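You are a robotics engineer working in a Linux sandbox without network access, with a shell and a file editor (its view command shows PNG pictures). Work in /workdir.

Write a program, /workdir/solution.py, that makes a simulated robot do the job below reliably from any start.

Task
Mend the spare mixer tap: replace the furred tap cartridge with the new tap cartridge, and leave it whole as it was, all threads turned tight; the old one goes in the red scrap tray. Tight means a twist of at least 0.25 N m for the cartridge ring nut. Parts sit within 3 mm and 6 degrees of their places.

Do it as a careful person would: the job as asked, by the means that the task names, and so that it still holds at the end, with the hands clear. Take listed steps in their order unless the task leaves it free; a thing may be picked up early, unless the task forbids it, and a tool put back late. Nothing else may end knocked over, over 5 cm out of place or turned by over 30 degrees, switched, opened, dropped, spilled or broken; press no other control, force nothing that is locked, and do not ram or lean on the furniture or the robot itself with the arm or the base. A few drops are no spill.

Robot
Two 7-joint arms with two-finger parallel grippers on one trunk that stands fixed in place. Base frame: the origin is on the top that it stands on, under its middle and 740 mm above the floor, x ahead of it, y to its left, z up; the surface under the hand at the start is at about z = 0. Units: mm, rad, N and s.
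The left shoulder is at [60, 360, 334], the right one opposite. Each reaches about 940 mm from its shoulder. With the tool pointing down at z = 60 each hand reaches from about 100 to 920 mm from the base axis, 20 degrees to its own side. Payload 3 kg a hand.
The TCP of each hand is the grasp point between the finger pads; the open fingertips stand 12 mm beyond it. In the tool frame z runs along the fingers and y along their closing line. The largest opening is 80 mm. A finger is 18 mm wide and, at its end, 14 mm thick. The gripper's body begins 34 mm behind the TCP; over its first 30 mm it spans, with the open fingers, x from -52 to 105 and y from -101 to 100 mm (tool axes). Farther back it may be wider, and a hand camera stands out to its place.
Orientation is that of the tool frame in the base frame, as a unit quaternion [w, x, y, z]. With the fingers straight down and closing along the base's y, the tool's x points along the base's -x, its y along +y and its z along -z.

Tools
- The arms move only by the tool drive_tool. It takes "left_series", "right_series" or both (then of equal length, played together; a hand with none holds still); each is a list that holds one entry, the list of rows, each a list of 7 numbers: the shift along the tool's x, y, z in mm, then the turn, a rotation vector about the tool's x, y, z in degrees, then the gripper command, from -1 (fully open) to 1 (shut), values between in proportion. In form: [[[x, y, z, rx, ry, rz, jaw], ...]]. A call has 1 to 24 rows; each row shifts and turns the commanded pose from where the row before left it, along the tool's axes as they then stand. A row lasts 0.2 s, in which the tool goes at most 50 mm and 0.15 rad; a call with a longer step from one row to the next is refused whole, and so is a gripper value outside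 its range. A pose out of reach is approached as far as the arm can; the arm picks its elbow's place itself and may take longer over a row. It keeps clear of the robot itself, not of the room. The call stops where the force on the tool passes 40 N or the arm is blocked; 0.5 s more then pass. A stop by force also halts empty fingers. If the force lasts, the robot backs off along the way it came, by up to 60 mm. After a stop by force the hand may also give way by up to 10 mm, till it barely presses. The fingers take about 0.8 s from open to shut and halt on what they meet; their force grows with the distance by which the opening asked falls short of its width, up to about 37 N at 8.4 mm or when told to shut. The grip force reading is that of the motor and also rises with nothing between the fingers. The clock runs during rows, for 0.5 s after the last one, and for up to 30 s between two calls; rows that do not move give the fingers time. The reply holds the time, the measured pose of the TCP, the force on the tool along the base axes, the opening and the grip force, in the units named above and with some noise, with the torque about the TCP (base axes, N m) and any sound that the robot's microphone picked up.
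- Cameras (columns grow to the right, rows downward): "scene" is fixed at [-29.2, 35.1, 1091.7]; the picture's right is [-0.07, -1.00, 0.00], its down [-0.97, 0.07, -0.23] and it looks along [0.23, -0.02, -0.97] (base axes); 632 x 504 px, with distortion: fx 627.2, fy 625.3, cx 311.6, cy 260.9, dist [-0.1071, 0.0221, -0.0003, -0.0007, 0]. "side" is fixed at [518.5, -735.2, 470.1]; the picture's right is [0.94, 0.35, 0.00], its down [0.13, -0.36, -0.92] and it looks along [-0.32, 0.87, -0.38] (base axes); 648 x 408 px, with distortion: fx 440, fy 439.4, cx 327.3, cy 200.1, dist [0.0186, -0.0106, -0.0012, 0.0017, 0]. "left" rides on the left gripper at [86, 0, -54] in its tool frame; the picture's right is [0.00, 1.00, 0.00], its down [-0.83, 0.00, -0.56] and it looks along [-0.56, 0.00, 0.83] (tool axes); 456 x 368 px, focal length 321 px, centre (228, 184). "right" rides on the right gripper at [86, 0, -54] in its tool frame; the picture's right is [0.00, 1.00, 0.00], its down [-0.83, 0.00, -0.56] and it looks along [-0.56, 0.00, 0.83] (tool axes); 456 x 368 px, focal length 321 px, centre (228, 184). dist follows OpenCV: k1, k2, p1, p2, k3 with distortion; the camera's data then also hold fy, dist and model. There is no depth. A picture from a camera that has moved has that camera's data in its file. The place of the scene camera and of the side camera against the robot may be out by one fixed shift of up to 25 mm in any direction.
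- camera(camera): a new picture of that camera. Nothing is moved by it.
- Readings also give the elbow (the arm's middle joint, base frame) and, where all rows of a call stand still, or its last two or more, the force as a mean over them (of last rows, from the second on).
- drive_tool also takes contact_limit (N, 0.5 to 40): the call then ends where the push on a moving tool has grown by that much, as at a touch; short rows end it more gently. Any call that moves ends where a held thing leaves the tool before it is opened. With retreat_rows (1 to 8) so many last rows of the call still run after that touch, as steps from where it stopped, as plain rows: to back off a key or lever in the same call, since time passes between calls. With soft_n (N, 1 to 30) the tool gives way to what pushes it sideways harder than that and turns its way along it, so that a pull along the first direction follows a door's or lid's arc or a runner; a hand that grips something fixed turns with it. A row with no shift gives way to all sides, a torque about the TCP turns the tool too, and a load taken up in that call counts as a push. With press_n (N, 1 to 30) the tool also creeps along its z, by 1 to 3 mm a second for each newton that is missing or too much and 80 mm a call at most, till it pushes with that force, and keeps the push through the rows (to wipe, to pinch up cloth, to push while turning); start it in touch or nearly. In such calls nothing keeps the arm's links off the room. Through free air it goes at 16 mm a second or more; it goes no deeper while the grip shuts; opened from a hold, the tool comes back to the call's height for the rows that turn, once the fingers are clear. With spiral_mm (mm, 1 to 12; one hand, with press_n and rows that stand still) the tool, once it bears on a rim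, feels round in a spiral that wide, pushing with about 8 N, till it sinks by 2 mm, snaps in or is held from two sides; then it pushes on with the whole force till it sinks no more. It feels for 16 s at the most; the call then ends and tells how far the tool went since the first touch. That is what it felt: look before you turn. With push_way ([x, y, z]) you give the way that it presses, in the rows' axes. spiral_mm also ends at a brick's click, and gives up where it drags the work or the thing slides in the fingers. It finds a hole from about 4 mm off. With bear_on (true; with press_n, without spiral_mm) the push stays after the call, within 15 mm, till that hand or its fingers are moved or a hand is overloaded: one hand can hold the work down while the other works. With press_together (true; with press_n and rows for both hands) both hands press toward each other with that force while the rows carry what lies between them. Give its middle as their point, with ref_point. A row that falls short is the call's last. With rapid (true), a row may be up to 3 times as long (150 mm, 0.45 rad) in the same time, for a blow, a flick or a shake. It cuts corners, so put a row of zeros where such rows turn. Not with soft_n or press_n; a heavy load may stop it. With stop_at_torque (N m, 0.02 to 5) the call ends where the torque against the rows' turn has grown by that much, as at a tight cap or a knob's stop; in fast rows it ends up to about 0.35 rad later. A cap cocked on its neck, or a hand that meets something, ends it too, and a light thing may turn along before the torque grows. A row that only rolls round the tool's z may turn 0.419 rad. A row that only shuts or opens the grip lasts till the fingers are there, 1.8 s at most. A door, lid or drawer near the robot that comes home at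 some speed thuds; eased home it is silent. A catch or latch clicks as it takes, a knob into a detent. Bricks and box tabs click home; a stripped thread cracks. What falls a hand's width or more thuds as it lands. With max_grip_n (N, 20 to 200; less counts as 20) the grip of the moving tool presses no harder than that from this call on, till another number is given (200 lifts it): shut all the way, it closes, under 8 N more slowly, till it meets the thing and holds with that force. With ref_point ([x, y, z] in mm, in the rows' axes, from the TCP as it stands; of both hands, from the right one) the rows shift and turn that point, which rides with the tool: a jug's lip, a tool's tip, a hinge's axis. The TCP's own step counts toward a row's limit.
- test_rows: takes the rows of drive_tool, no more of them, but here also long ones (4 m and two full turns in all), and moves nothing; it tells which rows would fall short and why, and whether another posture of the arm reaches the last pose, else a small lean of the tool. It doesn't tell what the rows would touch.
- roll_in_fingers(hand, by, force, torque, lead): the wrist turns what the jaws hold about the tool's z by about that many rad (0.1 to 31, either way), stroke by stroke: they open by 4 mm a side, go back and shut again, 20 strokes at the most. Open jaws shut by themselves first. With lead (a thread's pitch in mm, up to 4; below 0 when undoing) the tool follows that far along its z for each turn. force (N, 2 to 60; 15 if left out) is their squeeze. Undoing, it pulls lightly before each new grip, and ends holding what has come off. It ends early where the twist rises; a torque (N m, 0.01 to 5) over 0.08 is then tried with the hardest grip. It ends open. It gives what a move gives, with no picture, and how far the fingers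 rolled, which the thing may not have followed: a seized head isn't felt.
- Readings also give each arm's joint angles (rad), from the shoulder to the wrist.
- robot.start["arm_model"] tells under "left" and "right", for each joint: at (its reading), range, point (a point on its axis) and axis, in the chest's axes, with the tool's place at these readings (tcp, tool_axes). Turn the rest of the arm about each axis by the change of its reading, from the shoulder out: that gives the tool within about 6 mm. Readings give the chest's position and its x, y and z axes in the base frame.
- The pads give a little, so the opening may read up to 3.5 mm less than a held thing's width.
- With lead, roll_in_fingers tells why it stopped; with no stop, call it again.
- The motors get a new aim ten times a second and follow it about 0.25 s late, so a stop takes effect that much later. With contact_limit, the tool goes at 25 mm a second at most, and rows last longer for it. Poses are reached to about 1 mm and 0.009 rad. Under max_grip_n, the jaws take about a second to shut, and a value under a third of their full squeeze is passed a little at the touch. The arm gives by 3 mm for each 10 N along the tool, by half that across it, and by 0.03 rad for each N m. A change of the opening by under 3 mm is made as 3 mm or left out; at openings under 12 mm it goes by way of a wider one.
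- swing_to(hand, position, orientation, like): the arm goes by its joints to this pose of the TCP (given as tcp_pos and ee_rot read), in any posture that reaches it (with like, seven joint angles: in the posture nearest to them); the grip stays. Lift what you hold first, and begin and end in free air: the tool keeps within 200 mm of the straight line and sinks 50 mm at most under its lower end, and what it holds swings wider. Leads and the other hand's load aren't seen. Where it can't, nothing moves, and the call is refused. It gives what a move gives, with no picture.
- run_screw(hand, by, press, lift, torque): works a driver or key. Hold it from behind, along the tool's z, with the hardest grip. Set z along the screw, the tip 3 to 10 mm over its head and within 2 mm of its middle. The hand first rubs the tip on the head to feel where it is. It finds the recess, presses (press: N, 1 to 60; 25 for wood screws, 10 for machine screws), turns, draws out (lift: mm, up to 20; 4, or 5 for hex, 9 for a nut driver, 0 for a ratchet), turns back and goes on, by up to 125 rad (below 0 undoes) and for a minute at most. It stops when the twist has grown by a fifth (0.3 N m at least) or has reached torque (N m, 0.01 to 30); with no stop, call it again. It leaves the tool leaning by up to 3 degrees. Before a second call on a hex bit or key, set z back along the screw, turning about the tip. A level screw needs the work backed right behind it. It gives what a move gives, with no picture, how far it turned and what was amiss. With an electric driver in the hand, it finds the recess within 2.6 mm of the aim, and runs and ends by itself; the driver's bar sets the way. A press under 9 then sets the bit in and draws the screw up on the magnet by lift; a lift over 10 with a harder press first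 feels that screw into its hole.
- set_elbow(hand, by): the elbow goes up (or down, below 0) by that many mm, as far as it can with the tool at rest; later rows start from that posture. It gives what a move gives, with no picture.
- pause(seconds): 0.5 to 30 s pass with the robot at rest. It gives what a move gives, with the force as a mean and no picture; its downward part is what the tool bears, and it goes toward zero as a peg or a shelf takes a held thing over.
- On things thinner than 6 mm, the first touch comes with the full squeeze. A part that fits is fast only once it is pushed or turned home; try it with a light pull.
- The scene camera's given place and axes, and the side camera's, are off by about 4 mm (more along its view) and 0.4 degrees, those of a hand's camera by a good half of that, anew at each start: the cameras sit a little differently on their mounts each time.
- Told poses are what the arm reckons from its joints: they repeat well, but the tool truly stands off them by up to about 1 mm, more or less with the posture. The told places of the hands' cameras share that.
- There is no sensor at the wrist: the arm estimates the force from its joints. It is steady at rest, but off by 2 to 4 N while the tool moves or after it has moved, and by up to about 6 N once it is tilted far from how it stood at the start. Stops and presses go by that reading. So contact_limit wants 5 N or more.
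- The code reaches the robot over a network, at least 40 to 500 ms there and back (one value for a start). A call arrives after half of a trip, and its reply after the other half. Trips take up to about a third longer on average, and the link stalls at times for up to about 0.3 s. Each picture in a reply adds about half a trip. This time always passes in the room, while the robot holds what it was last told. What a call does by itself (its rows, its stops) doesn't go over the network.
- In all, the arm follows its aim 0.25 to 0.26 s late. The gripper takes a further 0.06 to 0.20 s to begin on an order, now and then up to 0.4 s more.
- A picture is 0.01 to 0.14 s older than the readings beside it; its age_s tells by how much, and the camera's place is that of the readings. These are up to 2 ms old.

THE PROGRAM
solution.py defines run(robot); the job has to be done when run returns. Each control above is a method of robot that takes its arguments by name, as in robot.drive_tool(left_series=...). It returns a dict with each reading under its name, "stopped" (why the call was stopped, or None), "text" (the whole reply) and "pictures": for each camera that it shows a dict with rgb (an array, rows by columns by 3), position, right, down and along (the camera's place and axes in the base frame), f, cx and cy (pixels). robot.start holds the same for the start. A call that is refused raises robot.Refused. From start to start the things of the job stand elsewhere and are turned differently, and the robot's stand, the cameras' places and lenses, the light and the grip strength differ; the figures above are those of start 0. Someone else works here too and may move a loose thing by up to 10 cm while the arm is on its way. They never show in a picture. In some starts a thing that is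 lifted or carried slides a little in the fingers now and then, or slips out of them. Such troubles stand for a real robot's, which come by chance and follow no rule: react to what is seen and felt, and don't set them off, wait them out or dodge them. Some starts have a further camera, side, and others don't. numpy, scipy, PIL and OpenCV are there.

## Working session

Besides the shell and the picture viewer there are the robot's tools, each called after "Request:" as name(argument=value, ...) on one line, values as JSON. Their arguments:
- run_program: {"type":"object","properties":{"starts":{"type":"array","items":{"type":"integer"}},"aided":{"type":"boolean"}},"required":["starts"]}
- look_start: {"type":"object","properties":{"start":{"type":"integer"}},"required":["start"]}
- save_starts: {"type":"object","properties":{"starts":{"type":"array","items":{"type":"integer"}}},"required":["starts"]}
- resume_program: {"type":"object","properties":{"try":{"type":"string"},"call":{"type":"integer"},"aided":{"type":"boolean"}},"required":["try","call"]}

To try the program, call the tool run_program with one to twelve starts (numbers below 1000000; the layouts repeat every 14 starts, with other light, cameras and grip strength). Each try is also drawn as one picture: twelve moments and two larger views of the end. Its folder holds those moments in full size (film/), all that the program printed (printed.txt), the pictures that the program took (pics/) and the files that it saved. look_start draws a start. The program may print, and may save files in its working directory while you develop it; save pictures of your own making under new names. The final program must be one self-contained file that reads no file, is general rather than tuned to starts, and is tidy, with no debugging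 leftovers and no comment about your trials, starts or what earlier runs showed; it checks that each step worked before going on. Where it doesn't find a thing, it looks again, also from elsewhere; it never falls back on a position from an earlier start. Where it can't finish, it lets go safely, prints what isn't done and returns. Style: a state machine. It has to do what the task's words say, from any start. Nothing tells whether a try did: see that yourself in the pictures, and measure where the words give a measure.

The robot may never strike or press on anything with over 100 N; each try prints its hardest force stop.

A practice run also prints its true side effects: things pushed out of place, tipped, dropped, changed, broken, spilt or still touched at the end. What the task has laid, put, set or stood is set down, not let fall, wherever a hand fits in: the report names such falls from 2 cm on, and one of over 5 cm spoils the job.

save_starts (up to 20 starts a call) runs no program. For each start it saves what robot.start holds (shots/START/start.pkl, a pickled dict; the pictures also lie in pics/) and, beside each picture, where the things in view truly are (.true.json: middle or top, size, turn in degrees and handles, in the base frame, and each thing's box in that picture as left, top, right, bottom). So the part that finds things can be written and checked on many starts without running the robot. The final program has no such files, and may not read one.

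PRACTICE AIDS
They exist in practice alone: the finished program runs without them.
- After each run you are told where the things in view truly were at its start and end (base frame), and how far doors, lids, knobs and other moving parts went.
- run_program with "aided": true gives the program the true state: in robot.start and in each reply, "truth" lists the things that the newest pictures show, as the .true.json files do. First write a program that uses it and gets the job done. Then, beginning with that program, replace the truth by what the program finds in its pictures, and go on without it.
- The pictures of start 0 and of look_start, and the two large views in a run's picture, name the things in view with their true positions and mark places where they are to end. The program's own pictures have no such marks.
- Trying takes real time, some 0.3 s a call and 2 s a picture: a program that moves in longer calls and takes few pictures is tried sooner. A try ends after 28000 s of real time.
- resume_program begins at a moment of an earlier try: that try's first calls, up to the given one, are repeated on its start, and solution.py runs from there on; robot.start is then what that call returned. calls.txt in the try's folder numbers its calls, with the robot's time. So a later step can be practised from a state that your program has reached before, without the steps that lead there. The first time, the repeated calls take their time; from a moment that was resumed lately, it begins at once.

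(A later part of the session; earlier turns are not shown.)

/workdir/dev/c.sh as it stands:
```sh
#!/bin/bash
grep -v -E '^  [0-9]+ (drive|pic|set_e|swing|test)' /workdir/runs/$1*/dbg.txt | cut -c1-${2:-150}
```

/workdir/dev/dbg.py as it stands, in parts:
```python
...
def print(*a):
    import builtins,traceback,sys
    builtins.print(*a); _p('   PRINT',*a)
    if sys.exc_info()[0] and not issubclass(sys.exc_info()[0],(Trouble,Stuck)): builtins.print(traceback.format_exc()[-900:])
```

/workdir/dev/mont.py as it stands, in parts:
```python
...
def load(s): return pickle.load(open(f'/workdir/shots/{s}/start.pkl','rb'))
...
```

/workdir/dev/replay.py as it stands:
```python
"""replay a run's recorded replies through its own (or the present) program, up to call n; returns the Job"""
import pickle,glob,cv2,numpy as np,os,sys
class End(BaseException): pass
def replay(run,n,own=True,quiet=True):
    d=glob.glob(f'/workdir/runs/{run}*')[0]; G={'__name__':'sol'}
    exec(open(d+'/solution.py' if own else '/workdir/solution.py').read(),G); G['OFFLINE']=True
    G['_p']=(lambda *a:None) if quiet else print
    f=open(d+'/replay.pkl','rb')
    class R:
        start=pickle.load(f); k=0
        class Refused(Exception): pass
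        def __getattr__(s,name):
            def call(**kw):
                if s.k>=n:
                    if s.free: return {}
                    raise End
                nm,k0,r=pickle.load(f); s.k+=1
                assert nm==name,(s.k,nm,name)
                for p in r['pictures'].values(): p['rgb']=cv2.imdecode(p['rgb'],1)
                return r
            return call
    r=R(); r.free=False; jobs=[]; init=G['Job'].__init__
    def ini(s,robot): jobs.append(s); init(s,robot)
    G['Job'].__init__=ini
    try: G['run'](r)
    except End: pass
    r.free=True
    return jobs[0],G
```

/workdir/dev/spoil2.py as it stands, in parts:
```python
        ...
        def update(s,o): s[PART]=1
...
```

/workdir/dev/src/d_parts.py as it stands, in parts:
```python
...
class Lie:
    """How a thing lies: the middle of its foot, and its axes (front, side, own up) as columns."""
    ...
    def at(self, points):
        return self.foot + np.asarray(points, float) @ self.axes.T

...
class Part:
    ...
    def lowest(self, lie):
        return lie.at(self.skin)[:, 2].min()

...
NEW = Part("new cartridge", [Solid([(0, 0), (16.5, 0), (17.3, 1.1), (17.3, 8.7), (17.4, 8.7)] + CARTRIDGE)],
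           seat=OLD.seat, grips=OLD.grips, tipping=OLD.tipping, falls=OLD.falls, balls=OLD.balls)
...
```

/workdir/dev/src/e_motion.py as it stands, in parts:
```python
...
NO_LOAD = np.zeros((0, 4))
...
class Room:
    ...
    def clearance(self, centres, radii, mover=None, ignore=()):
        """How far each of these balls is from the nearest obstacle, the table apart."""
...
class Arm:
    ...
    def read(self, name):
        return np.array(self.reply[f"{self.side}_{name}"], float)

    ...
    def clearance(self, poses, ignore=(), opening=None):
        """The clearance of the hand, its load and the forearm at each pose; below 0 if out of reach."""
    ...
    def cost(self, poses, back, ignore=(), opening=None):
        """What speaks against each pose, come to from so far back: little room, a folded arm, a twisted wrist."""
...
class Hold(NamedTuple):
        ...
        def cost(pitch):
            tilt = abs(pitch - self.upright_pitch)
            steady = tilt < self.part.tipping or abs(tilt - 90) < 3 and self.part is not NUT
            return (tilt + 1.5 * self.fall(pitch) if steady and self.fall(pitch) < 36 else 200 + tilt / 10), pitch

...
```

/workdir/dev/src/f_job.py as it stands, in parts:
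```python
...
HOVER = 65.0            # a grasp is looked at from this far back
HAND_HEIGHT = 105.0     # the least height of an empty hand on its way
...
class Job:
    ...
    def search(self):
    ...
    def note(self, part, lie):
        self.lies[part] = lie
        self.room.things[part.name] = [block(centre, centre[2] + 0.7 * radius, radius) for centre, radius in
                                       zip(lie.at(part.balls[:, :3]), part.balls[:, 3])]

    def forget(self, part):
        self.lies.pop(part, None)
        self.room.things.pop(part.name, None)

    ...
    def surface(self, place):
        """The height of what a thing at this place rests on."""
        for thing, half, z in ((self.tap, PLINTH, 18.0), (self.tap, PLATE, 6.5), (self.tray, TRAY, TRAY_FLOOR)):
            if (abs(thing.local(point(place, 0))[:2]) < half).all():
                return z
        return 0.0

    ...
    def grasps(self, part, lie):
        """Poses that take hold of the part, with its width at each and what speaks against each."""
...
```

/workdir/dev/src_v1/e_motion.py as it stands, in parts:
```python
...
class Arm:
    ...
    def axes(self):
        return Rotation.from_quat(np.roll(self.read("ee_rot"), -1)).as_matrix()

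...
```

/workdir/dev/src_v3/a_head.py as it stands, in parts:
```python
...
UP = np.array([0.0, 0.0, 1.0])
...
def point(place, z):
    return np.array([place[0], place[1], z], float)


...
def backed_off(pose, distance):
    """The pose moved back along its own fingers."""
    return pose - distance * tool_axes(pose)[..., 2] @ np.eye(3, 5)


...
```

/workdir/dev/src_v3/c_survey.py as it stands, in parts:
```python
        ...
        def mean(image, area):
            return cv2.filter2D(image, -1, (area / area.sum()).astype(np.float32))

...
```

Request:
run_program(starts=[54,55,56,57,58,59,60], aided=true)

```text
start 54: the program ran to its end; ended at 589 s after 361 calls; force stops 0; side effects: none; picture: runs/048_start54/film.png
truly, at the start (base frame, mm): new tap cartridge middle [206.0, 60.0, 34.0], turned -70.0 degrees; cartridge ring nut middle [210.0, 290.0, 96.0], turned 180.0 degrees; mixer lever middle [210.0, 324.0, 129.0], turned 180.0 degrees; scrap dish top [205.0, -210.0, 4.0], turned -90.0 degrees; leaflet middle [552.0, 187.0, 133.0], turned -91.0 degrees; third socket switch middle [758.0, -255.0, 287.0], turned to -7.0 degrees (shut -7.0, open 7.0); fourth socket switch middle [758.0, -285.0, 287.0], turned to 7.0 degrees (shut -7.0, open 7.0); hobby tool box lid middle [634.0, 640.0, 167.0], turned to -0.0 degrees (shut 0.0, open 105.0)
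truly, at the end (base frame, mm): new tap cartridge middle [210.0, 290.0, 95.0], turned -25.0 degrees; cartridge ring nut middle [210.0, 290.0, 96.0], turned -137.0 degrees; mixer lever middle [210.0, 324.0, 129.0], turned 180.0 degrees; furred tap cartridge middle [198.0, -208.0, 38.0], turned 112.0 degrees; scrap dish top [205.0, -210.0, 4.0], turned -90.0 degrees; fourth socket switch middle [758.0, -285.0, 287.0], turned to 7.0 degrees (shut -7.0, open 7.0); third socket switch middle [758.0, -255.0, 287.0], turned to -7.0 degrees (shut -7.0, open 7.0)
truly, parts that move: third socket switch turns from -7 (shut) to 7 (open) degrees: -7 at the start, -7 to -7 on the way, -7 at the end; fourth socket switch turns from -7 (shut) to 7 (open) degrees: 7 at the start, 7 to 7 on the way, 7 at the end; hobby tool box lid turns from 0 (shut) to 105 (open) degrees: -0 at the start, -0 to -0 on the way, -0 at the end
The tap has its new cartridge, and the old one is in the scrap tray.

start 55: the program ran to its end; ended at 689 s after 372 calls; force stops 0; side effects: none; picture: runs/048_start55/film.png
truly, at the start (base frame, mm): new tap cartridge middle [131.0, 57.0, 34.0], turned -92.0 degrees; cartridge ring nut middle [210.0, 240.0, 96.0], turned 180.0 degrees; mixer lever middle [210.0, 274.0, 129.0], turned 180.0 degrees; scrap dish top [205.0, -260.0, 4.0], turned -90.0 degrees; leaflet middle [552.0, 52.0, 133.0], turned -94.0 degrees; hobby tool box lid middle [634.0, 590.0, 167.0], turned to -0.0 degrees (shut 0.0, open 105.0); hobby tool box middle [635.0, 590.0, 62.0], turned -90.0 degrees
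truly, at the end (base frame, mm): new tap cartridge middle [210.0, 240.0, 95.0], turned -105.0 degrees; cartridge ring nut middle [210.0, 240.0, 96.0], turned -88.0 degrees; mixer lever middle [210.0, 274.0, 129.0], turned -179.0 degrees; furred tap cartridge middle [191.0, -271.0, 38.0], turned 122.0 degrees; scrap dish top [205.0, -260.0, 4.0], turned -90.0 degrees
truly, parts that move: hobby tool box lid turns from 0 (shut) to 105 (open) degrees: -0 at the start, -0 to -0 on the way, -0 at the end; fourth socket switch turns from -7 (shut) to 7 (open) degrees: 7 at the start, 7 to 7 on the way, 7 at the end; third socket switch turns from -7 (shut) to 7 (open) degrees: -7 at the start, -7 to -7 on the way, -7 at the end
mount: the part has slipped
Looking for the new cartridge.
Looking for the new cartridge.
The tap has its new cartridge, and the old one is in the scrap tray.

start 56: the program ran to its end; ended at 733 s after 382 calls; force stops 0; side effects: none; picture: runs/048_start56/film.png
truly, at the start (base frame, mm): new tap cartridge middle [171.0, -5.0, 34.0], turned -99.0 degrees; cartridge ring nut middle [260.0, 240.0, 96.0], turned 180.0 degrees; mixer lever middle [260.0, 274.0, 129.0], turned 180.0 degrees; scrap dish top [255.0, -260.0, 4.0], turned -90.0 degrees; hobby tool box lid middle [684.0, 590.0, 167.0], turned to -0.0 degrees (shut 0.0, open 105.0); leaflet middle [572.0, 45.0, 133.0], turned -94.0 degrees; third socket switch middle [808.0, -305.0, 287.0], turned to -7.0 degrees (shut -7.0, open 7.0); fourth socket switch middle [808.0, -335.0, 287.0], turned to 7.0 degrees (shut -7.0, open 7.0); hobby tool box middle [685.0, 590.0, 62.0], turned -90.0 degrees
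truly, at the end (base frame, mm): new tap cartridge middle [260.0, 240.0, 95.0], turned 170.0 degrees; cartridge ring nut middle [260.0, 240.0, 96.0], turned -53.0 degrees; mixer lever middle [260.0, 274.0, 129.0], turned -180.0 degrees; furred tap cartridge middle [248.0, -265.0, 38.0], turned 137.0 degrees; scrap dish top [255.0, -260.0, 4.0], turned -90.0 degrees; fourth socket switch middle [808.0, -335.0, 287.0], turned to 7.0 degrees (shut -7.0, open 7.0); third socket switch middle [808.0, -305.0, 287.0], turned to -7.0 degrees (shut -7.0, open 7.0)
truly, parts that move: hobby tool box lid turns from 0 (shut) to 105 (open) degrees: -0 at the start, -0 to -0 on the way, -0 at the end; third socket switch turns from -7 (shut) to 7 (open) degrees: -7 at the start, -7 to -7 on the way, -7 at the end; fourth socket switch turns from -7 (shut) to 7 (open) degrees: 7 at the start, 7 to 7 on the way, 7 at the end
Looking for the ring nut.
The tap has its new cartridge, and the old one is in the scrap tray.

start 57: the program ran to its end; ended at 554 s after 344 calls; force stops 0; side effects: none; picture: runs/048_start57/film.png
truly, at the start (base frame, mm): new tap cartridge middle [250.0, 476.0, 34.0], turned -90.0 degrees; cartridge ring nut middle [354.0, 339.0, 96.0], turned 135.0 degrees; mixer lever middle [377.0, 363.0, 129.0], turned 135.0 degrees; scrap dish top [162.0, 190.0, 4.0], turned 37.0 degrees; leaflet middle [380.0, 26.0, 133.0], turned -134.0 degrees
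truly, at the end (base frame, mm): new tap cartridge middle [353.0, 339.0, 95.0], turned -62.0 degrees; cartridge ring nut middle [354.0, 339.0, 96.0], turned -108.0 degrees; mixer lever middle [378.0, 363.0, 130.0], turned 134.0 degrees; furred tap cartridge middle [151.0, 160.0, 21.0], turned -26.0 degrees; scrap dish top [162.0, 190.0, 4.0], turned 37.0 degrees; leaflet middle [380.0, 26.0, 133.0], turned -134.0 degrees
truly, parts that move: hobby tool box lid turns from 0 (shut) to 105 (open) degrees: -0 at the start, -0 to -0 on the way, -0 at the end
Looking for the new cartridge.
fetch: the fingers closed to 0 mm, not on the new cartridge
The tap has its new cartridge, and the old one is in the scrap tray.

start 58: the program ran to its end; ended at 90 s after 46 calls; force stops 0; side effects: none; picture: runs/048_start58/film.png
truly, at the start (base frame, mm): new tap cartridge middle [336.0, 303.0, 34.0], turned -82.0 degrees; cartridge ring nut middle [210.0, 290.0, 96.0], turned 180.0 degrees; mixer lever middle [210.0, 324.0, 129.0], turned 180.0 degrees; scrap dish top [205.0, -210.0, 4.0], turned -90.0 degrees; leaflet middle [547.0, 103.0, 133.0], turned -82.0 degrees; hobby tool box lid middle [634.0, 640.0, 167.0], turned to -0.0 degrees (shut 0.0, open 105.0); third socket switch middle [758.0, -255.0, 287.0], turned to -7.0 degrees (shut -7.0, open 7.0); fourth socket switch middle [758.0, -285.0, 287.0], turned to 7.0 degrees (shut -7.0, open 7.0); hobby tool box middle [635.0, 640.0, 62.0], turned -90.0 degrees
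truly, at the end (base frame, mm): new tap cartridge middle [336.0, 303.0, 34.0], turned -82.0 degrees; cartridge ring nut middle [210.0, 290.0, 96.0], turned 180.0 degrees; mixer lever middle [210.0, 324.0, 129.0], turned 180.0 degrees; scrap dish top [205.0, -210.0, 4.0], turned -90.0 degrees; fourth socket switch middle [758.0, -285.0, 287.0], turned to 7.0 degrees (shut -7.0, open 7.0); third socket switch middle [758.0, -255.0, 287.0], turned to -7.0 degrees (shut -7.0, open 7.0)
truly, parts that move: hobby tool box lid turns from 0 (shut) to 105 (open) degrees: -0 at the start, -0 to -0 on the way, -0 at the end; third socket switch turns from -7 (shut) to 7 (open) degrees: -7 at the start, -7 to -7 on the way, -7 at the end; fourth socket switch turns from -7 (shut) to 7 (open) degrees: 7 at the start, 7 to 7 on the way, 7 at the end
measure_tap: the right arm was stopped: stopped in row 1 (left hand): the arm was blocked (arm near the other arm); the commanded pose is now the measured one
Giving up: the tap could not be measured.
Not done: the old cartridge is not in the tray; the new cartridge is not fitted; the ring nut is not fitted; the lever is not fitted

start 59: the program ran to its end; ended at 607 s after 369 calls; force stops 0; side effects: none; picture: runs/048_start59/film.png
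truly, at the start (base frame, mm): new tap cartridge middle [148.0, 132.0, 34.0], turned -26.0 degrees; cartridge ring nut middle [210.0, 290.0, 96.0], turned 180.0 degrees; mixer lever middle [210.0, 324.0, 129.0], turned 180.0 degrees; scrap dish top [205.0, -210.0, 4.0], turned -90.0 degrees; hobby tool box lid middle [634.0, 640.0, 167.0], turned to -0.0 degrees (shut 0.0, open 105.0); leaflet middle [515.0, 194.0, 133.0], turned -78.0 degrees; hobby tool box middle [635.0, 640.0, 62.0], turned -90.0 degrees
truly, at the end (base frame, mm): cartridge ring nut middle [210.0, 290.0, 96.0], turned -150.0 degrees; mixer lever middle [210.0, 324.0, 129.0], turned -179.0 degrees; furred tap cartridge middle [205.0, -213.0, 38.0], turned 97.0 degrees; scrap dish top [205.0, -210.0, 4.0], turned -90.0 degrees; fourth socket switch middle [758.0, -285.0, 287.0], turned to 7.0 degrees (shut -7.0, open 7.0); third socket switch middle [758.0, -255.0, 287.0], turned to -7.0 degrees (shut -7.0, open 7.0)
truly, parts that move: hobby tool box lid turns from 0 (shut) to 105 (open) degrees: -0 at the start, -0 to -0 on the way, -0 at the end; third socket switch turns from -7 (shut) to 7 (open) degrees: -7 at the start, -7 to -7 on the way, -7 at the end; fourth socket switch turns from -7 (shut) to 7 (open) degrees: 7 at the start, 7 to 7 on the way, 7 at the end
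The tap has its new cartridge, and the old one is in the scrap tray.

start 60: the program ran to its end; ended at 452 s after 239 calls; force stops 0; side effects: none; picture: runs/048_start60/film.png
truly, at the start (base frame, mm): new tap cartridge middle [216.0, 175.0, 34.0], turned -125.0 degrees; cartridge ring nut middle [210.0, 290.0, 96.0], turned 180.0 degrees; mixer lever middle [210.0, 324.0, 129.0], turned 180.0 degrees; scrap dish top [205.0, -210.0, 4.0], turned -90.0 degrees; hobby tool box lid middle [634.0, 640.0, 167.0], turned to -0.0 degrees (shut 0.0, open 105.0); leaflet middle [576.0, 159.0, 133.0], turned -79.0 degrees; third socket switch middle [758.0, -255.0, 287.0], turned to -7.0 degrees (shut -7.0, open 7.0); hobby tool box middle [635.0, 640.0, 62.0], turned -90.0 degrees; fourth socket switch middle [758.0, -285.0, 287.0], turned to 7.0 degrees (shut -7.0, open 7.0)
truly, at the end (base frame, mm): new tap cartridge middle [280.0, 170.0, 17.0], turned -93.0 degrees; cartridge ring nut middle [358.0, 255.0, 13.0], turned 42.0 degrees; mixer lever middle [253.0, 79.0, 16.0], turned 146.0 degrees; furred tap cartridge middle [202.0, -218.0, 38.0], turned 110.0 degrees; scrap dish top [205.0, -210.0, 4.0], turned -90.0 degrees; fourth socket switch middle [758.0, -285.0, 287.0], turned to 7.0 degrees (shut -7.0, open 7.0); third socket switch middle [758.0, -255.0, 287.0], turned to -7.0 degrees (shut -7.0, open 7.0)
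truly, parts that move: hobby tool box lid turns from 0 (shut) to 105 (open) degrees: -0 at the start, -0 to -0 on the way, -0 at the end; third socket switch turns from -7 (shut) to 7 (open) degrees: -7 at the start, -7 to -7 on the way, -7 at the end; fourth socket switch turns from -7 (shut) to 7 (open) degrees: 7 at the start, 7 to 7 on the way, 7 at the end
mount: the part has slipped
Looking for the new cartridge.
Giving up: neither hand can get at the new cartridge.
Not done: the new cartridge is not fitted; the ring nut is not fitted; the lever is not fitted
```

```bash
cd /workdir; cut -c1-200 runs/048_start58/dbg.txt | sed -n '1,60p'; dev/c.sh 048_start60 160 | tail -22
```

```text
0 t0 SURVEY  
  2 drive l t3 [424.  570.9 430. ] 30.4 -0.1 F[ 1.2  0.8 -0.3] Mz0.17 o80.0 g0 q3 -0.0  
  3 swing l t4 [423.8 570.1 429.9] 30.1 -0.1 F[ 0.9  0.6 -0.3] Mz0.17 o80.0 g0 q3 0.0  
  4 drive l t16 [216.7 749.3 429.4] 67.8 0.1 F[0.1 0.5 1.4] Mz0.2 o80.0 g0 q3 -0.3  
  5 swing l t18 [217.1 749.5 430.3] 67.8 0.1 F[1.9 1.1 0.4] Mz0.28 o80.0 g0 q3 0.0  
  6 drive l t31 [-73.8 824.7 429.5] 106.1 0.0 F[1.4 1.8 1.3] Mz0.2 o80.0 g0 q3 -0.4  
  7 swing l t32 [-73.9 823.9 429.8] 106.1 0.0 F[1.3 0.3 0.8] Mz0.19 o80.0 g0 q3 -0.0  
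  8 drive l t46 [-337.   647.2  429.8] 143.9 0.0 F[0.9 1.4 0.3] Mz0.1 o80.0 g0 q3 -0.4  
  9 swing l t47 [-337.  647.  430.] 143.9 -0.0 F[0.7 0.3 0.7] Mz0.09 o80.0 g0 q3 -0.1  
  11 drive r t50 [ 473.8 -287.2  429.8] 10.1 0.2 F[ 2.1  1.6 -0.7] Mz-0.04 o80.0 g0 q3 -0.2  
  12 swing r t51 [ 473.9 -287.2  430.1] 10.2 -0.0 F[ 2.4  1.6 -0.7] Mz-0.08 o80.0 g0 q3 0.0  
  13 pic scene ['survey', 'g'] new ta [336, 303, 34] -82 0 | cartri [210, 290, 96] 180 0 | mixer  [210, 324, 129] 180 0
  15 pic right ['survey', 'g'] new ta [336, 303, 34] -82 0 | cartri [210, 290, 96] 180 0 | mixer  [210, 324, 129] 180 0
  17 drive r t57 [ 474.  -286.8  429.8] 82.3 0.0 F[ 2.1  2.3 -0.4] Mz-0.05 o80.0 g0 q3 -0.2  
  18 pic right ['survey', 'g'] new ta [336, 303, 34] -82 0 | cartri [210, 290, 96] 180 0 | mixer  [210, 324, 129] 180 0
18 t57 MEASURE_TAP  right
  20 drive r t64 [204.  290.7 234.5] 135.0 -0.2 F[ 1.3  1.3 -0.4] Mz-0.1 o80.0 g0 q3 0.3  
  21 pic right ['measure_tap', 'g'] new ta [336, 303, 34] -82 0 | cartri [210, 290, 96] 180 0 | mixer  [210, 324, 129] 180 0
  23 test short ['row 8 (row 8: the arm would meet the other arm; short by 1.0 mm and 0.367 rad; no clear posture reaches the last pose from here; it does with the to
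  25 test short ['row 8 (row 8: the arm would meet the other arm; short by 1.0 mm and 0.279 rad; no clear posture reaches the last pose from here; it does with the to
  27 test short ['row 8 (row 8: the arm would meet the other arm; short by 0.0 mm and 0.192 rad; no clear posture reaches the last pose from here; it does with the to
  29 test short ['row 8 (row 8: the arm would meet the other arm; short by 0.0 mm and 0.105 rad; no clear posture reaches the last pose from here; it does with the to
    window (225, 140, 80) [101.9 186.9]
  33 drive r t74 [210.6 285.  224.4] 101.8 -0.0 F[ 0.8  0.8 -0.4] Mz-0.05 o80.0 g0 q3 0.3  
  34 pic right ['measure_tap', 'g'] new ta [336, 303, 34] -82 0 | cartri [210, 290, 96] 180 0 | mixer  [210, 324, 129] 180 0
  36 drive r t78 [210.3 285.2 224.3] -172.9 0.1 F[ 1.8  2.5 -1. ] Mz-0.04 o80.0 g0 q3 0.5  
  37 set_e r t79 [210.7 285.5 224.7] -173.2 0.1 F[ 2.1  1.7 -0.3] Mz-0.03 o80.0 g0 q3 0.4  
  38 pic right ['measure_tap', 'g'] new ta [336, 303, 34] -82 0 | cartri [210, 290, 96] 180 0 | mixer  [210, 324, 129] 180 0
    window (175, 140, 80) [101.9 206.9]
  42 drive r t81 [210.8 285.5 224.5] -173.2 0.1 F[ 1.7  1.6 -0.4] Mz-0.05 o80.0 g0 q3 0.4 stopped in row 1 (left hand): the arm was blocked (arm near  ['stops so far: 1']
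   PRINT measure_tap: the right arm was stopped: stopped in row 1 (left hand): the arm was blocked (arm near the other arm); the commanded pose is now the measured one
42 t81 RECOVER  right
   PRINT Giving up: the tap could not be measured.
42 t81 GIVE_UP  right
   PRINT Not done: the old cartridge is not in the tray; the new cartridge is not fitted; the ring nut is not fitted; the lever is not fitted
  44 drive r t87 [ 480.4 -272.   397.9] 54.5 0.3 F[-0.2  2.  -1.3] Mz0.02 o80.0 g0 q3 0.1  ['stops so far: 1']
  45 drive r t89 [ 480.5 -360.2  430.4] -0.1 0.1 F[1.4 0.9 0.6] Mz0.06 o80.0 g0 q3 0.1  ['stops so far: 1']
  46 swing r t90 [ 479.8 -360.2  430.1] 0.2 0.1 F[0.9 0.9 1.2] Mz0.1 o80.0 g0 q3 0.0  ['stops so far: 1']
    190 see_held  [-0.2 -0.9 50.7] up -0.2 share 0.25
190 t363 SCRAP old cartridge right
    197 see_held  [-1.7 -1.1 49.8] up -0.7 share 0.45
    202 shows_in_tray True  share 0.45
202 t385 FETCH new cartridge right
    209 see_again True new cartridge [216.9 175.2   0. ] h-1 t0 share 0.54
209 t398 FETCH new cartridge right
    213 see_again True new cartridge [217.1 174.9   0. ] h-2 t0 share 0.56
    216 see_again True new cartridge [217.3 174.9   0. ] h-2 t0 share 0.57
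    221 see_held  [ 0.2 -1.8 50.9] up 0.5 share 0.46
221 t420 MOUNT new cartridge right
   PRINT mount: the part has slipped
223 t424 RECOVER new cartridge right
   PRINT Looking for the new cartridge.
227 t430 SEARCH new cartridge right
    231 see_on_tap  none share 0.39
    231 guesses  [([247.0, 170.0, 17.0], 90)] share 0.39
    235 confirm  new cartridge [248.3 171.   17.3] h87 t90 share 0.47
235 t441 FETCH new cartridge right
   PRINT Giving up: neither hand can get at the new cartridge.
235 t441 GIVE_UP new cartridge right
   PRINT Not done: the new cartridge is not fitted; the ring nut is not fitted; the lever is not fitted
```

View /workdir/runs/048_start58/film.png

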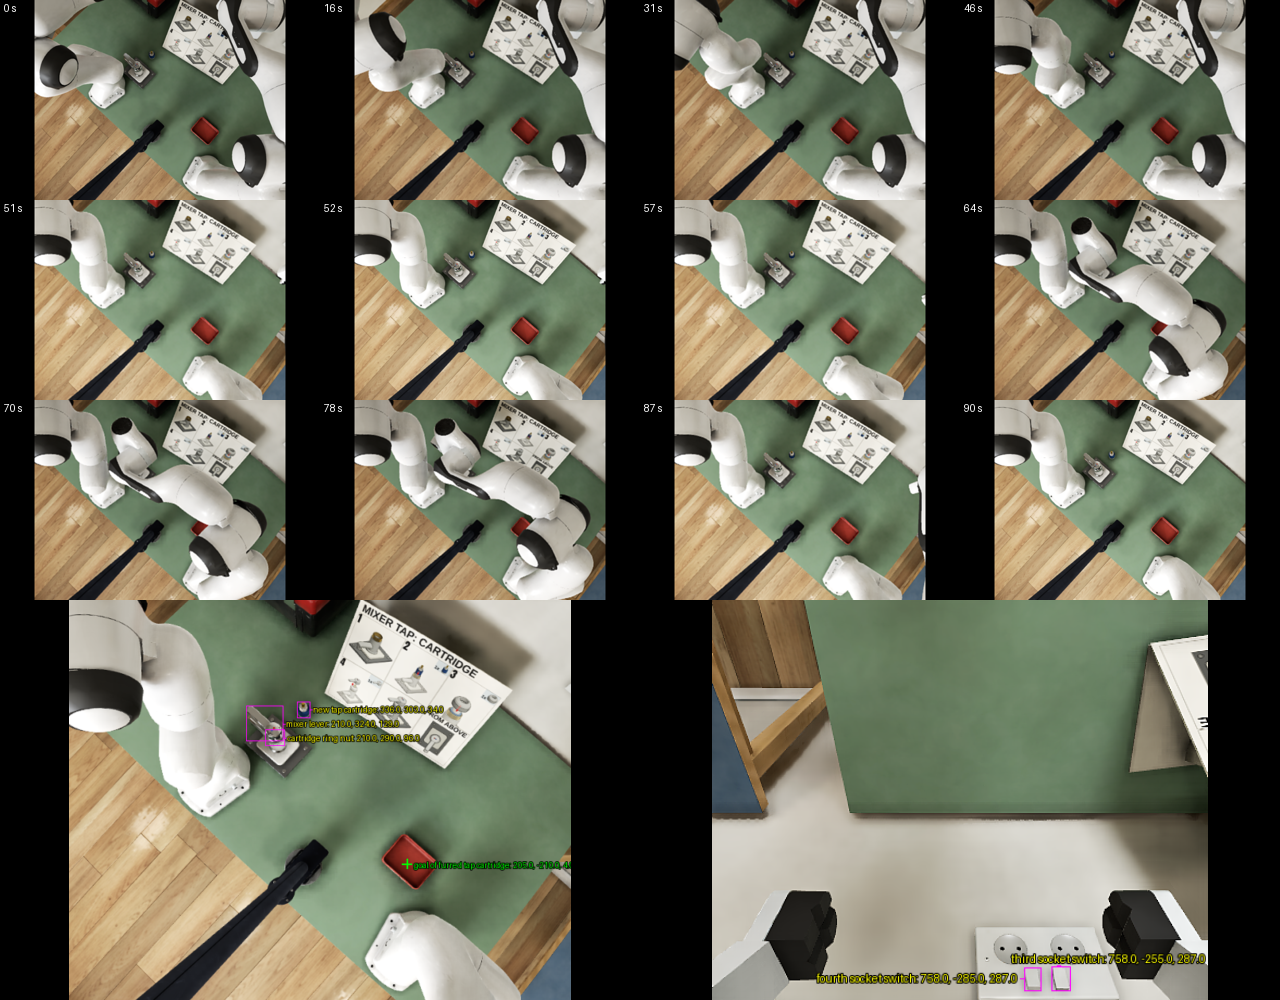

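```bash
cd /workdir; cat > dev/calls.py <<'E'
"""calls.py RUN first last : print raw calls of a run"""
import sys,glob,pickle,numpy as np
np.set_printoptions(precision=2,suppress=True,linewidth=220)
f=open(glob.glob(f'/workdir/runs/{sys.argv[1]}*')[0]+'/replay.pkl','rb'); pickle.load(f); k=0
while k<int(sys.argv[3]):
    nm,kw,r=pickle.load(f); k+=1
    if k<int(sys.argv[2]): continue
    if nm=='camera': continue
    if nm=='test_rows': print(k,nm,r.get('text','')[:260]); continue
    s=kw.get('right_series') or kw.get('left_series')
    print(k,nm,{a:b for a,b in kw.items() if 'series' not in a},len(s[0]) if s else '',np.array(s[0][0]) if s else '')
    for h in('left','right'): print('    ',h[0],np.array(r[h+'_joint angles']),r[h+'_elbow'],r[h+'_tcp_pos'])
    if r['stopped']: print('    ',r['stopped'])
E
python3 dev/calls.py 048_start58 33 44; grep -h -m2 'window' runs/04[678]_start{44,45,54,59,60}/dbg.txt 2>/dev/null
```

```text
33 drive_tool {} 5 [ 1.61 -0.32  2.    0.    0.    6.63 -1.  ]
     l [-2.38 -0.23 -0.12  2.07 -0.03  1.3   0.02] [47.0, 358.9, 659.8] [-337.1, 646.9, 430.2]
     r [ 1.11  0.46  0.27  1.73 -0.14  0.97 -0.35] [134.9, -160.1, 581.0] [210.6, 285.0, 224.4]
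35 test_rows every row is in reach
36 drive_tool {} 11 [ 0.    0.    0.    0.    0.   -7.73 -1.  ]
     l [-2.38 -0.23 -0.12  2.07 -0.03  1.3   0.02] [47.0, 358.9, 659.8] [-337.1, 647.0, 430.1]
     r [ 0.89  0.51  0.52  1.72 -0.29  0.99 -1.74] [164.0, -165.9, 575.0] [210.3, 285.2, 224.3]
37 set_elbow {'hand': 'right', 'by': 17.47752807402867}  
     l [-2.38 -0.23 -0.12  2.07 -0.03  1.3   0.02] [47.0, 358.9, 659.8] [-337.0, 646.9, 430.1]
     r [ 1.01  0.48  0.38  1.72 -0.21  0.98 -1.79] [148.0, -161.9, 579.0] [210.7, 285.5, 224.7]
39 test_rows every row is in reach
40 test_rows every row is in reach
41 test_rows every row is in reach
42 drive_tool {} 3 [ 0.    0.   16.67  0.    0.   -6.67 -1.  ]
     l [-2.38 -0.23 -0.12  2.07 -0.03  1.3   0.02] [47.0, 358.9, 659.8] [-337.0, 646.9, 430.1]
     r [ 1.01  0.48  0.38  1.72 -0.21  0.98 -1.79] [148.0, -161.9, 579.0] [210.8, 285.5, 224.5]
     stopped in row 1 (left hand): the arm was blocked (arm near the other arm); the commanded pose is now the measured one
43 test_rows every row is in reach
44 drive_tool {} 24 [25.42 28.29 -8.06  0.01  0.    3.   -1.  ]
     l [-2.38 -0.23 -0.12  2.07 -0.03  1.3   0.02] [47.0, 358.9, 659.8] [-337.1, 646.9, 430.1]
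     r [ 0.14 -0.41  0.05  2.32  0.02  1.22 -0.77] [11.0, -363.0, 656.9] [480.4, -272.0, 397.9]
    window (225, 140, 80) [101.9 196.9]
    window (175, 140, 80) [101.9 206.9]
    window (225, 140, 80) [101.8 196.8]
    window (175, 140, 80) [101.8 206.8]
    window (225, 140, 80) [101.8 191.8]
    window (175, 140, 80) [101.8 206.8]
    window (225, 140, 80) [107.1 172.1]
    window (175, 140, 80) [107.1 202.1]
    window (225, 140, 80) [101.8 176.8]
    window (175, 140, 80) [101.8 206.8]
    window (225, 140, 80) [ 96.6 176.6]
    window (175, 140, 80) [ 96.6 211.6]
```

```bash
cd /workdir/dev; cat > t32.py <<'E'
from replay import *
J,G=replay('048_start60',235); globals().update({k:v for k,v in G.items() if not k.startswith('__')})
part=NEW; lie=J.lies[part]; print(lie.foot,lie.axes[:,2],{k.name:v.foot for k,v in J.lies.items()},[a.pose for a in J.arms])
P,W,C=J.grasps(part,lie); arm=J.arm; back=max(HOVER,HAND_HEIGHT-lie.at(part.middle)[2]); op=min(W[C.argmin()]+34,80)
for p,w,c in zip(P,W,C):
    way=np.stack([backed_off(p,d) for d in np.linspace(0,back,3)])
    names=list(J.room.things)
    print(p,w,round(c),'all',arm.clearance(way,[part.name],op),'nothing',arm.clearance(way,names,op).min().round(),[(n,arm.clearance(way,[m for m in names if m!=n],op).min().round()) for n in names if n in('tap','lever')])
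E
python3 t32.py
```

```text
mount: the part has slipped
Looking for the new cartridge.
Giving up: neither hand can get at the new cartridge.
Not done: the new cartridge is not fitted; the ring nut is not fitted; the lever is not fitted
[248.3 171.   17.3] [ 1.  -0.1  0. ] {'lever': array([236. ,  49.7,   0. ]), 'ring nut': array([356.3, 254.3,   0. ]), 'old cartridge': array([ 206.9, -210.4,    9.3]), 'new cartridge': array([248.3, 171. ,  17.3])} [array([280.8, 153. , 105. , 135. ,   0. ]), array([-309.3,  682. ,  430. ,  138.9,    0. ])]
[298.5 168.3  17.3  -3.1   0. ] 24.0 230 all [-7.6 12.2 55.3] nothing 62.0 [('tap', np.float64(21.0)), ('lever', np.float64(-8.0))]
[298.5 168.3  17.3  -3.1 -12. ] 24.0 460 all [-5.4 14.6 57. ] nothing 50.0 [('tap', np.float64(20.0)), ('lever', np.float64(-5.0))]
[298.5 168.3  17.3  -3.1 -25. ] 24.0 84 all [-4.5 11.2 -1.9] nothing -2.0 [('tap', np.float64(-2.0)), ('lever', np.float64(-5.0))]
[298.5 168.3  17.3  -3.1 -35. ] 24.0 64 all [ -5.2 -27.6 -52.8] nothing -53.0 [('tap', np.float64(-53.0)), ('lever', np.float64(-53.0))]
[298.5 168.3  17.3  -3.1  12. ] 24.0 230 all [-9.7 10.2 50.8] nothing 45.0 [('tap', np.float64(21.0)), ('lever', np.float64(-10.0))]
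[298.5 168.3  17.3  -3.1  22. ] 24.0 230 all [-11.3   8.   34.6] nothing 27.0 [('tap', np.float64(13.0)), ('lever', np.float64(-11.0))]
[298.5 168.3  22.3  -3.1  36. ] 24.0 230 all [-13.   -3.8  17.5] nothing 5.0 [('tap', np.float64(-4.0)), ('lever', np.float64(-13.0))]
[298.5 168.3  17.3 176.9   0. ] 24.0 65 all [-7.6 12.2 55.3] nothing 62.0 [('tap', np.float64(21.0)), ('lever', np.float64(-8.0))]
[298.5 168.3  17.3 176.9 -12. ] 24.0 85 all [-9.7 10.2 42. ] nothing 50.0 [('tap', np.float64(13.0)), ('lever', np.float64(-10.0))]
[298.5 168.3  17.3 176.9 -25. ] 24.0 113 all [-11.7  -2.9  21.6] nothing 36.0 [('tap', np.float64(-3.0)), ('lever', np.float64(-12.0))]
[298.5 168.3  17.3 176.9  12. ] 24.0 54 all [-5.4 14.6 41.2] nothing 41.0 [('tap', np.float64(20.0)), ('lever', np.float64(-5.0))]
[298.5 168.3  17.3 176.9  22. ] 24.0 54 all [-4.5 17.2 13.6] nothing 14.0 [('tap', np.float64(14.0)), ('lever', np.float64(-4.0))]
[298.5 168.3  17.3 176.9  30. ] 24.0 54 all [ -4.7  -8.3 -28.6] nothing -29.0 [('tap', np.float64(-29.0)), ('lever', np.float64(-29.0))]
[298.5 168.3  22.3 176.9  36. ] 24.0 54 all [ -5.6 -31.4 -54. ] nothing -54.0 [('tap', np.float64(-54.0)), ('lever', np.float64(-54.0))]
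[301.  168.2  17.3  -3.1   0. ] 24.0 218 all [-6.1 12.9 55.5] nothing 62.0 [('tap', np.float64(23.0)), ('lever', np.float64(-6.0))]
[301.  168.2  17.3  -3.1 -12. ] 24.0 448 all [-3.1 16.  57.8] nothing 50.0 [('tap', np.float64(23.0)), ('lever', np.float64(-3.0))]
[301.  168.2  17.3  -3.1 -25. ] 24.0 72 all [-2.6  8.8 -4.2] nothing -4.0 [('tap', np.float64(-4.0)), ('lever', np.float64(-4.0))]
[301.  168.2  17.3  -3.1 -35. ] 24.0 52 all [ -5.2 -30.1 -54. ] nothing -54.0 [('tap', np.float64(-54.0)), ('lever', np.float64(-54.0))]
[301.  168.2  17.3  -3.1 -50. ] 24.0 42 all [-47.3 -54.  -54. ] nothing -54.0 [('tap', np.float64(-54.0)), ('lever', np.float64(-54.0))]
[301.  168.2  17.3  -3.1  12. ] 24.0 218 all [-9.2 10.3 51.9] nothing 45.0 [('tap', np.float64(23.0)), ('lever', np.float64(-9.0))]
[301.  168.2  17.3  -3.1  22. ] 24.0 218 all [-10.7   8.   35.2] nothing 27.0 [('tap', np.float64(14.0)), ('lever', np.float64(-11.0))]
[301.  168.2  17.3  -3.1  30. ] 24.0 217 all [-12.3   3.3  22.3] nothing 12.0 [('tap', np.float64(3.0)), ('lever', np.float64(-12.0))]
[301.  168.2  22.3  -3.1  36. ] 24.0 218 all [-11.3  -2.4  17.5] nothing 5.0 [('tap', np.float64(-2.0)), ('lever', np.float64(-11.0))]
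[301.  168.2  17.3 176.9   0. ] 24.0 48 all [-6.1 12.9 55.5] nothing 62.0 [('tap', np.float64(23.0)), ('lever', np.float64(-6.0))]
[301.  168.2  17.3 176.9 -12. ] 24.0 68 all [-9.2 10.3 42.8] nothing 50.0 [('tap', np.float64(15.0)), ('lever', np.float64(-9.0))]
[301.  168.2  17.3 176.9 -25. ] 24.0 94 all [-11.2  -1.4  21.8] nothing 36.0 [('tap', np.float64(-1.0)), ('lever', np.float64(-11.0))]
[301.  168.2  17.3 176.9  12. ] 24.0 42 all [-3.1 16.  38.9] nothing 39.0 [('tap', np.float64(23.0)), ('lever', np.float64(-3.0))]
[301.  168.2  17.3 176.9  22. ] 24.0 42 all [-2.5 19.  11.5] nothing 11.0 [('tap', np.float64(11.0)), ('lever', np.float64(-2.0))]
[301.  168.2  17.3 176.9  30. ] 24.0 42 all [ -2.7 -10.8 -30.9] nothing -31.0 [('tap', np.float64(-31.0)), ('lever', np.float64(-31.0))]
[301.  168.2  22.3 176.9  36. ] 24.0 42 all [ -8.1 -33.9 -54. ] nothing -54.0 [('tap', np.float64(-54.0)), ('lever', np.float64(-54.0))]
[268.3 169.9  17.3  -3.1   0. ] 35.0 206 all [-8.7 11.9 55. ] nothing 62.0 [('tap', np.float64(-3.0)), ('lever', np.float64(-9.0))]
[268.3 169.9  17.3  -3.1 -12. ] 35.0 436 all [-10.8  10.1  53. ] nothing 50.0 [('tap', np.float64(-3.0)), ('lever', np.float64(-11.0))]
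[268.3 169.9  17.3  -3.1 -25. ] 35.0 84 all [-12.7   7.1  25.2] nothing 25.0 [('tap', np.float64(-3.0)), ('lever', np.float64(-13.0))]
[268.3 169.9  17.3  -3.1 -35. ] 35.0 64 all [-13.5   2.3 -22.5] nothing -23.0 [('tap', np.float64(-23.0)), ('lever', np.float64(-23.0))]
[268.3 169.9  17.3  -3.1 -50. ] 35.0 38 all [-20.4 -48.1 -54. ] nothing -54.0 [('tap', np.float64(-54.0)), ('lever', np.float64(-54.0))]
[268.3 169.9  17.3  -3.1  12. ] 35.0 206 all [-6.6  7.9 41.6] nothing 45.0 [('tap', np.float64(-3.0)), ('lever', np.float64(-7.0))]
[268.3 169.9  17.3  -3.1  22. ] 35.0 206 all [-5.9 -3.3 31. ] nothing 27.0 [('tap', np.float64(-6.0)), ('lever', np.float64(-5.0))]
[268.3 169.9  17.3  -3.1  30. ] 35.0 205 all [-10.2 -10.2  22.5] nothing 12.0 [('tap', np.float64(-10.0)), ('lever', np.float64(-6.0))]
[268.3 169.9  22.3  -3.1  36. ] 35.0 208 all [-12.  -11.1  10.3] nothing 5.0 [('tap', np.float64(-12.0)), ('lever', np.float64(-6.0))]
[268.3 169.9  17.3 176.9   0. ] 35.0 96 all [-8.7 11.9 49.4] nothing 62.0 [('tap', np.float64(-3.0)), ('lever', np.float64(-9.0))]
[268.3 169.9  17.3 176.9 -12. ] 35.0 135 all [-6.8 -0.6 36.7] nothing 50.0 [('tap', np.float64(-7.0)), ('lever', np.float64(-7.0))]
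[268.3 169.9  17.3 176.9 -25. ] 35.0 169 all [-12.2 -11.3  22.9] nothing 36.0 [('tap', np.float64(-12.0)), ('lever', np.float64(-6.0))]
[268.3 169.9  17.3 176.9 -35. ] 35.0 205 all [-12.4  -9.8  12.9] nothing 13.0 [('tap', np.float64(-12.0)), ('lever', np.float64(-6.0))]
[268.3 169.9  17.3 176.9 -50. ] 35.0 207 all [-126.1 -117.8 -114.3] nothing -126.0 [('tap', np.float64(-126.0)), ('lever', np.float64(-126.0))]
[268.3 169.9  17.3 176.9  12. ] 35.0 71 all [-10.8  10.1  53. ] nothing 45.0 [('tap', np.float64(-3.0)), ('lever', np.float64(-11.0))]
[268.3 169.9  17.3 176.9  22. ] 35.0 54 all [-12.3   8.   40.6] nothing 27.0 [('tap', np.float64(-3.0)), ('lever', np.float64(-12.0))]
[268.3 169.9  17.3 176.9  30. ] 35.0 40 all [-13.    5.5   0.7] nothing 1.0 [('tap', np.float64(-2.0)), ('lever', np.float64(-13.0))]
[268.3 169.9  22.3 176.9  36. ] 35.0 30 all [-13.   -1.2 -26.9] nothing -27.0 [('tap', np.float64(-27.0)), ('lever', np.float64(-27.0))]
```

```bash
cd /workdir/dev; cat > t33.py <<'E'
"""share of headings in which a lying cartridge can be gripped, round the tap"""
from replay import *
import re,io,contextlib
ims=[]
for run in ['048_start60','048_start56','048_start55','048_start57']:
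    n=int(re.search(r'^(\d+) t\d+ MOUNT new',open(glob.glob(f'/workdir/runs/{run}')[0]+'/dbg.txt').read(),re.M)[1])
    with contextlib.redirect_stdout(io.StringIO()): J,G=replay(run,n)
    globals().update({k:v for k,v in G.items() if not k.startswith('__')})
    J.arm.load=NO_LOAD; part=NEW; J.hold=None
    xs=np.arange(-160,161,16.); places=np.array([[(J.tap.foot[0]-x,J.tap.foot[1]-y,0) for y in xs] for x in xs]); Z=np.array([[J.surface(p) for p in r] for r in places])
    out=np.zeros((3,)+Z.shape); hs=range(0,180,30)
    for h in hs:
        lie=Lie((0,0,0),Rotation.from_euler('xyz',[90,0,h],degrees=True).as_matrix()); lie=Lie(point(-lie.at(part.middle),-part.lowest(lie)),lie.axes)
        J.note(part,lie); P,W,C=J.grasps(part,lie); J.forget(part)
        k=[i for i in range(len(P)) if P[i][4] in(0,-25,22,-50,36)]; P,W=P[k],W[k]
        poses=(places+Z[...,None]*UP)[:,:,None]@np.eye(3,5)+P
        for m,(op,ig) in enumerate([(58,[]),(38,[]),(38,['lever','ring nut'])]):
            ok=np.zeros(Z.shape,bool)
            for arm in J.arms:
                for w in (24,35):
                    ok|=np.isfinite(arm.cost(poses[:,:,W==w],85,ig+['arms']*(arm is not J.arm),op+w-24)).any(axis=-1)
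            out[m]+=ok/len(hs)
    free=J.room.clearance(places+(Z[...,None]+20)*UP,15.,J.arm)>0
    print(run,[round(o[free].mean(),2) for o in out])
    im=np.hstack([np.pad(np.where(free[...,None],cv2.applyColorMap((o*255).astype(np.uint8),cv2.COLORMAP_VIRIDIS),255),((1,0),(1,0),(0,0))) for o in out]); ims.append(im.astype(np.uint8))
cv2.imwrite('m1.png',cv2.resize(np.vstack(ims),None,fx=9,fy=9,interpolation=0))
E
time python3 t33.py
```

```text
<function run at 0x7f1f4bde07c0> [np.float64(0.58), np.float64(0.61), np.float64(0.67)]
<function run at 0x7f1f4bc37240> [np.float64(0.49), np.float64(0.51), np.float64(0.62)]
<function run at 0x7f1f4bc90ea0> [np.float64(0.53), np.float64(0.56), np.float64(0.67)]
<function run at 0x7f1f4b75ea20> [np.float64(0.35), np.float64(0.37), np.float64(0.44)]
real	6m33.259s
user	6m41.347s
sys	0m11.787s
```

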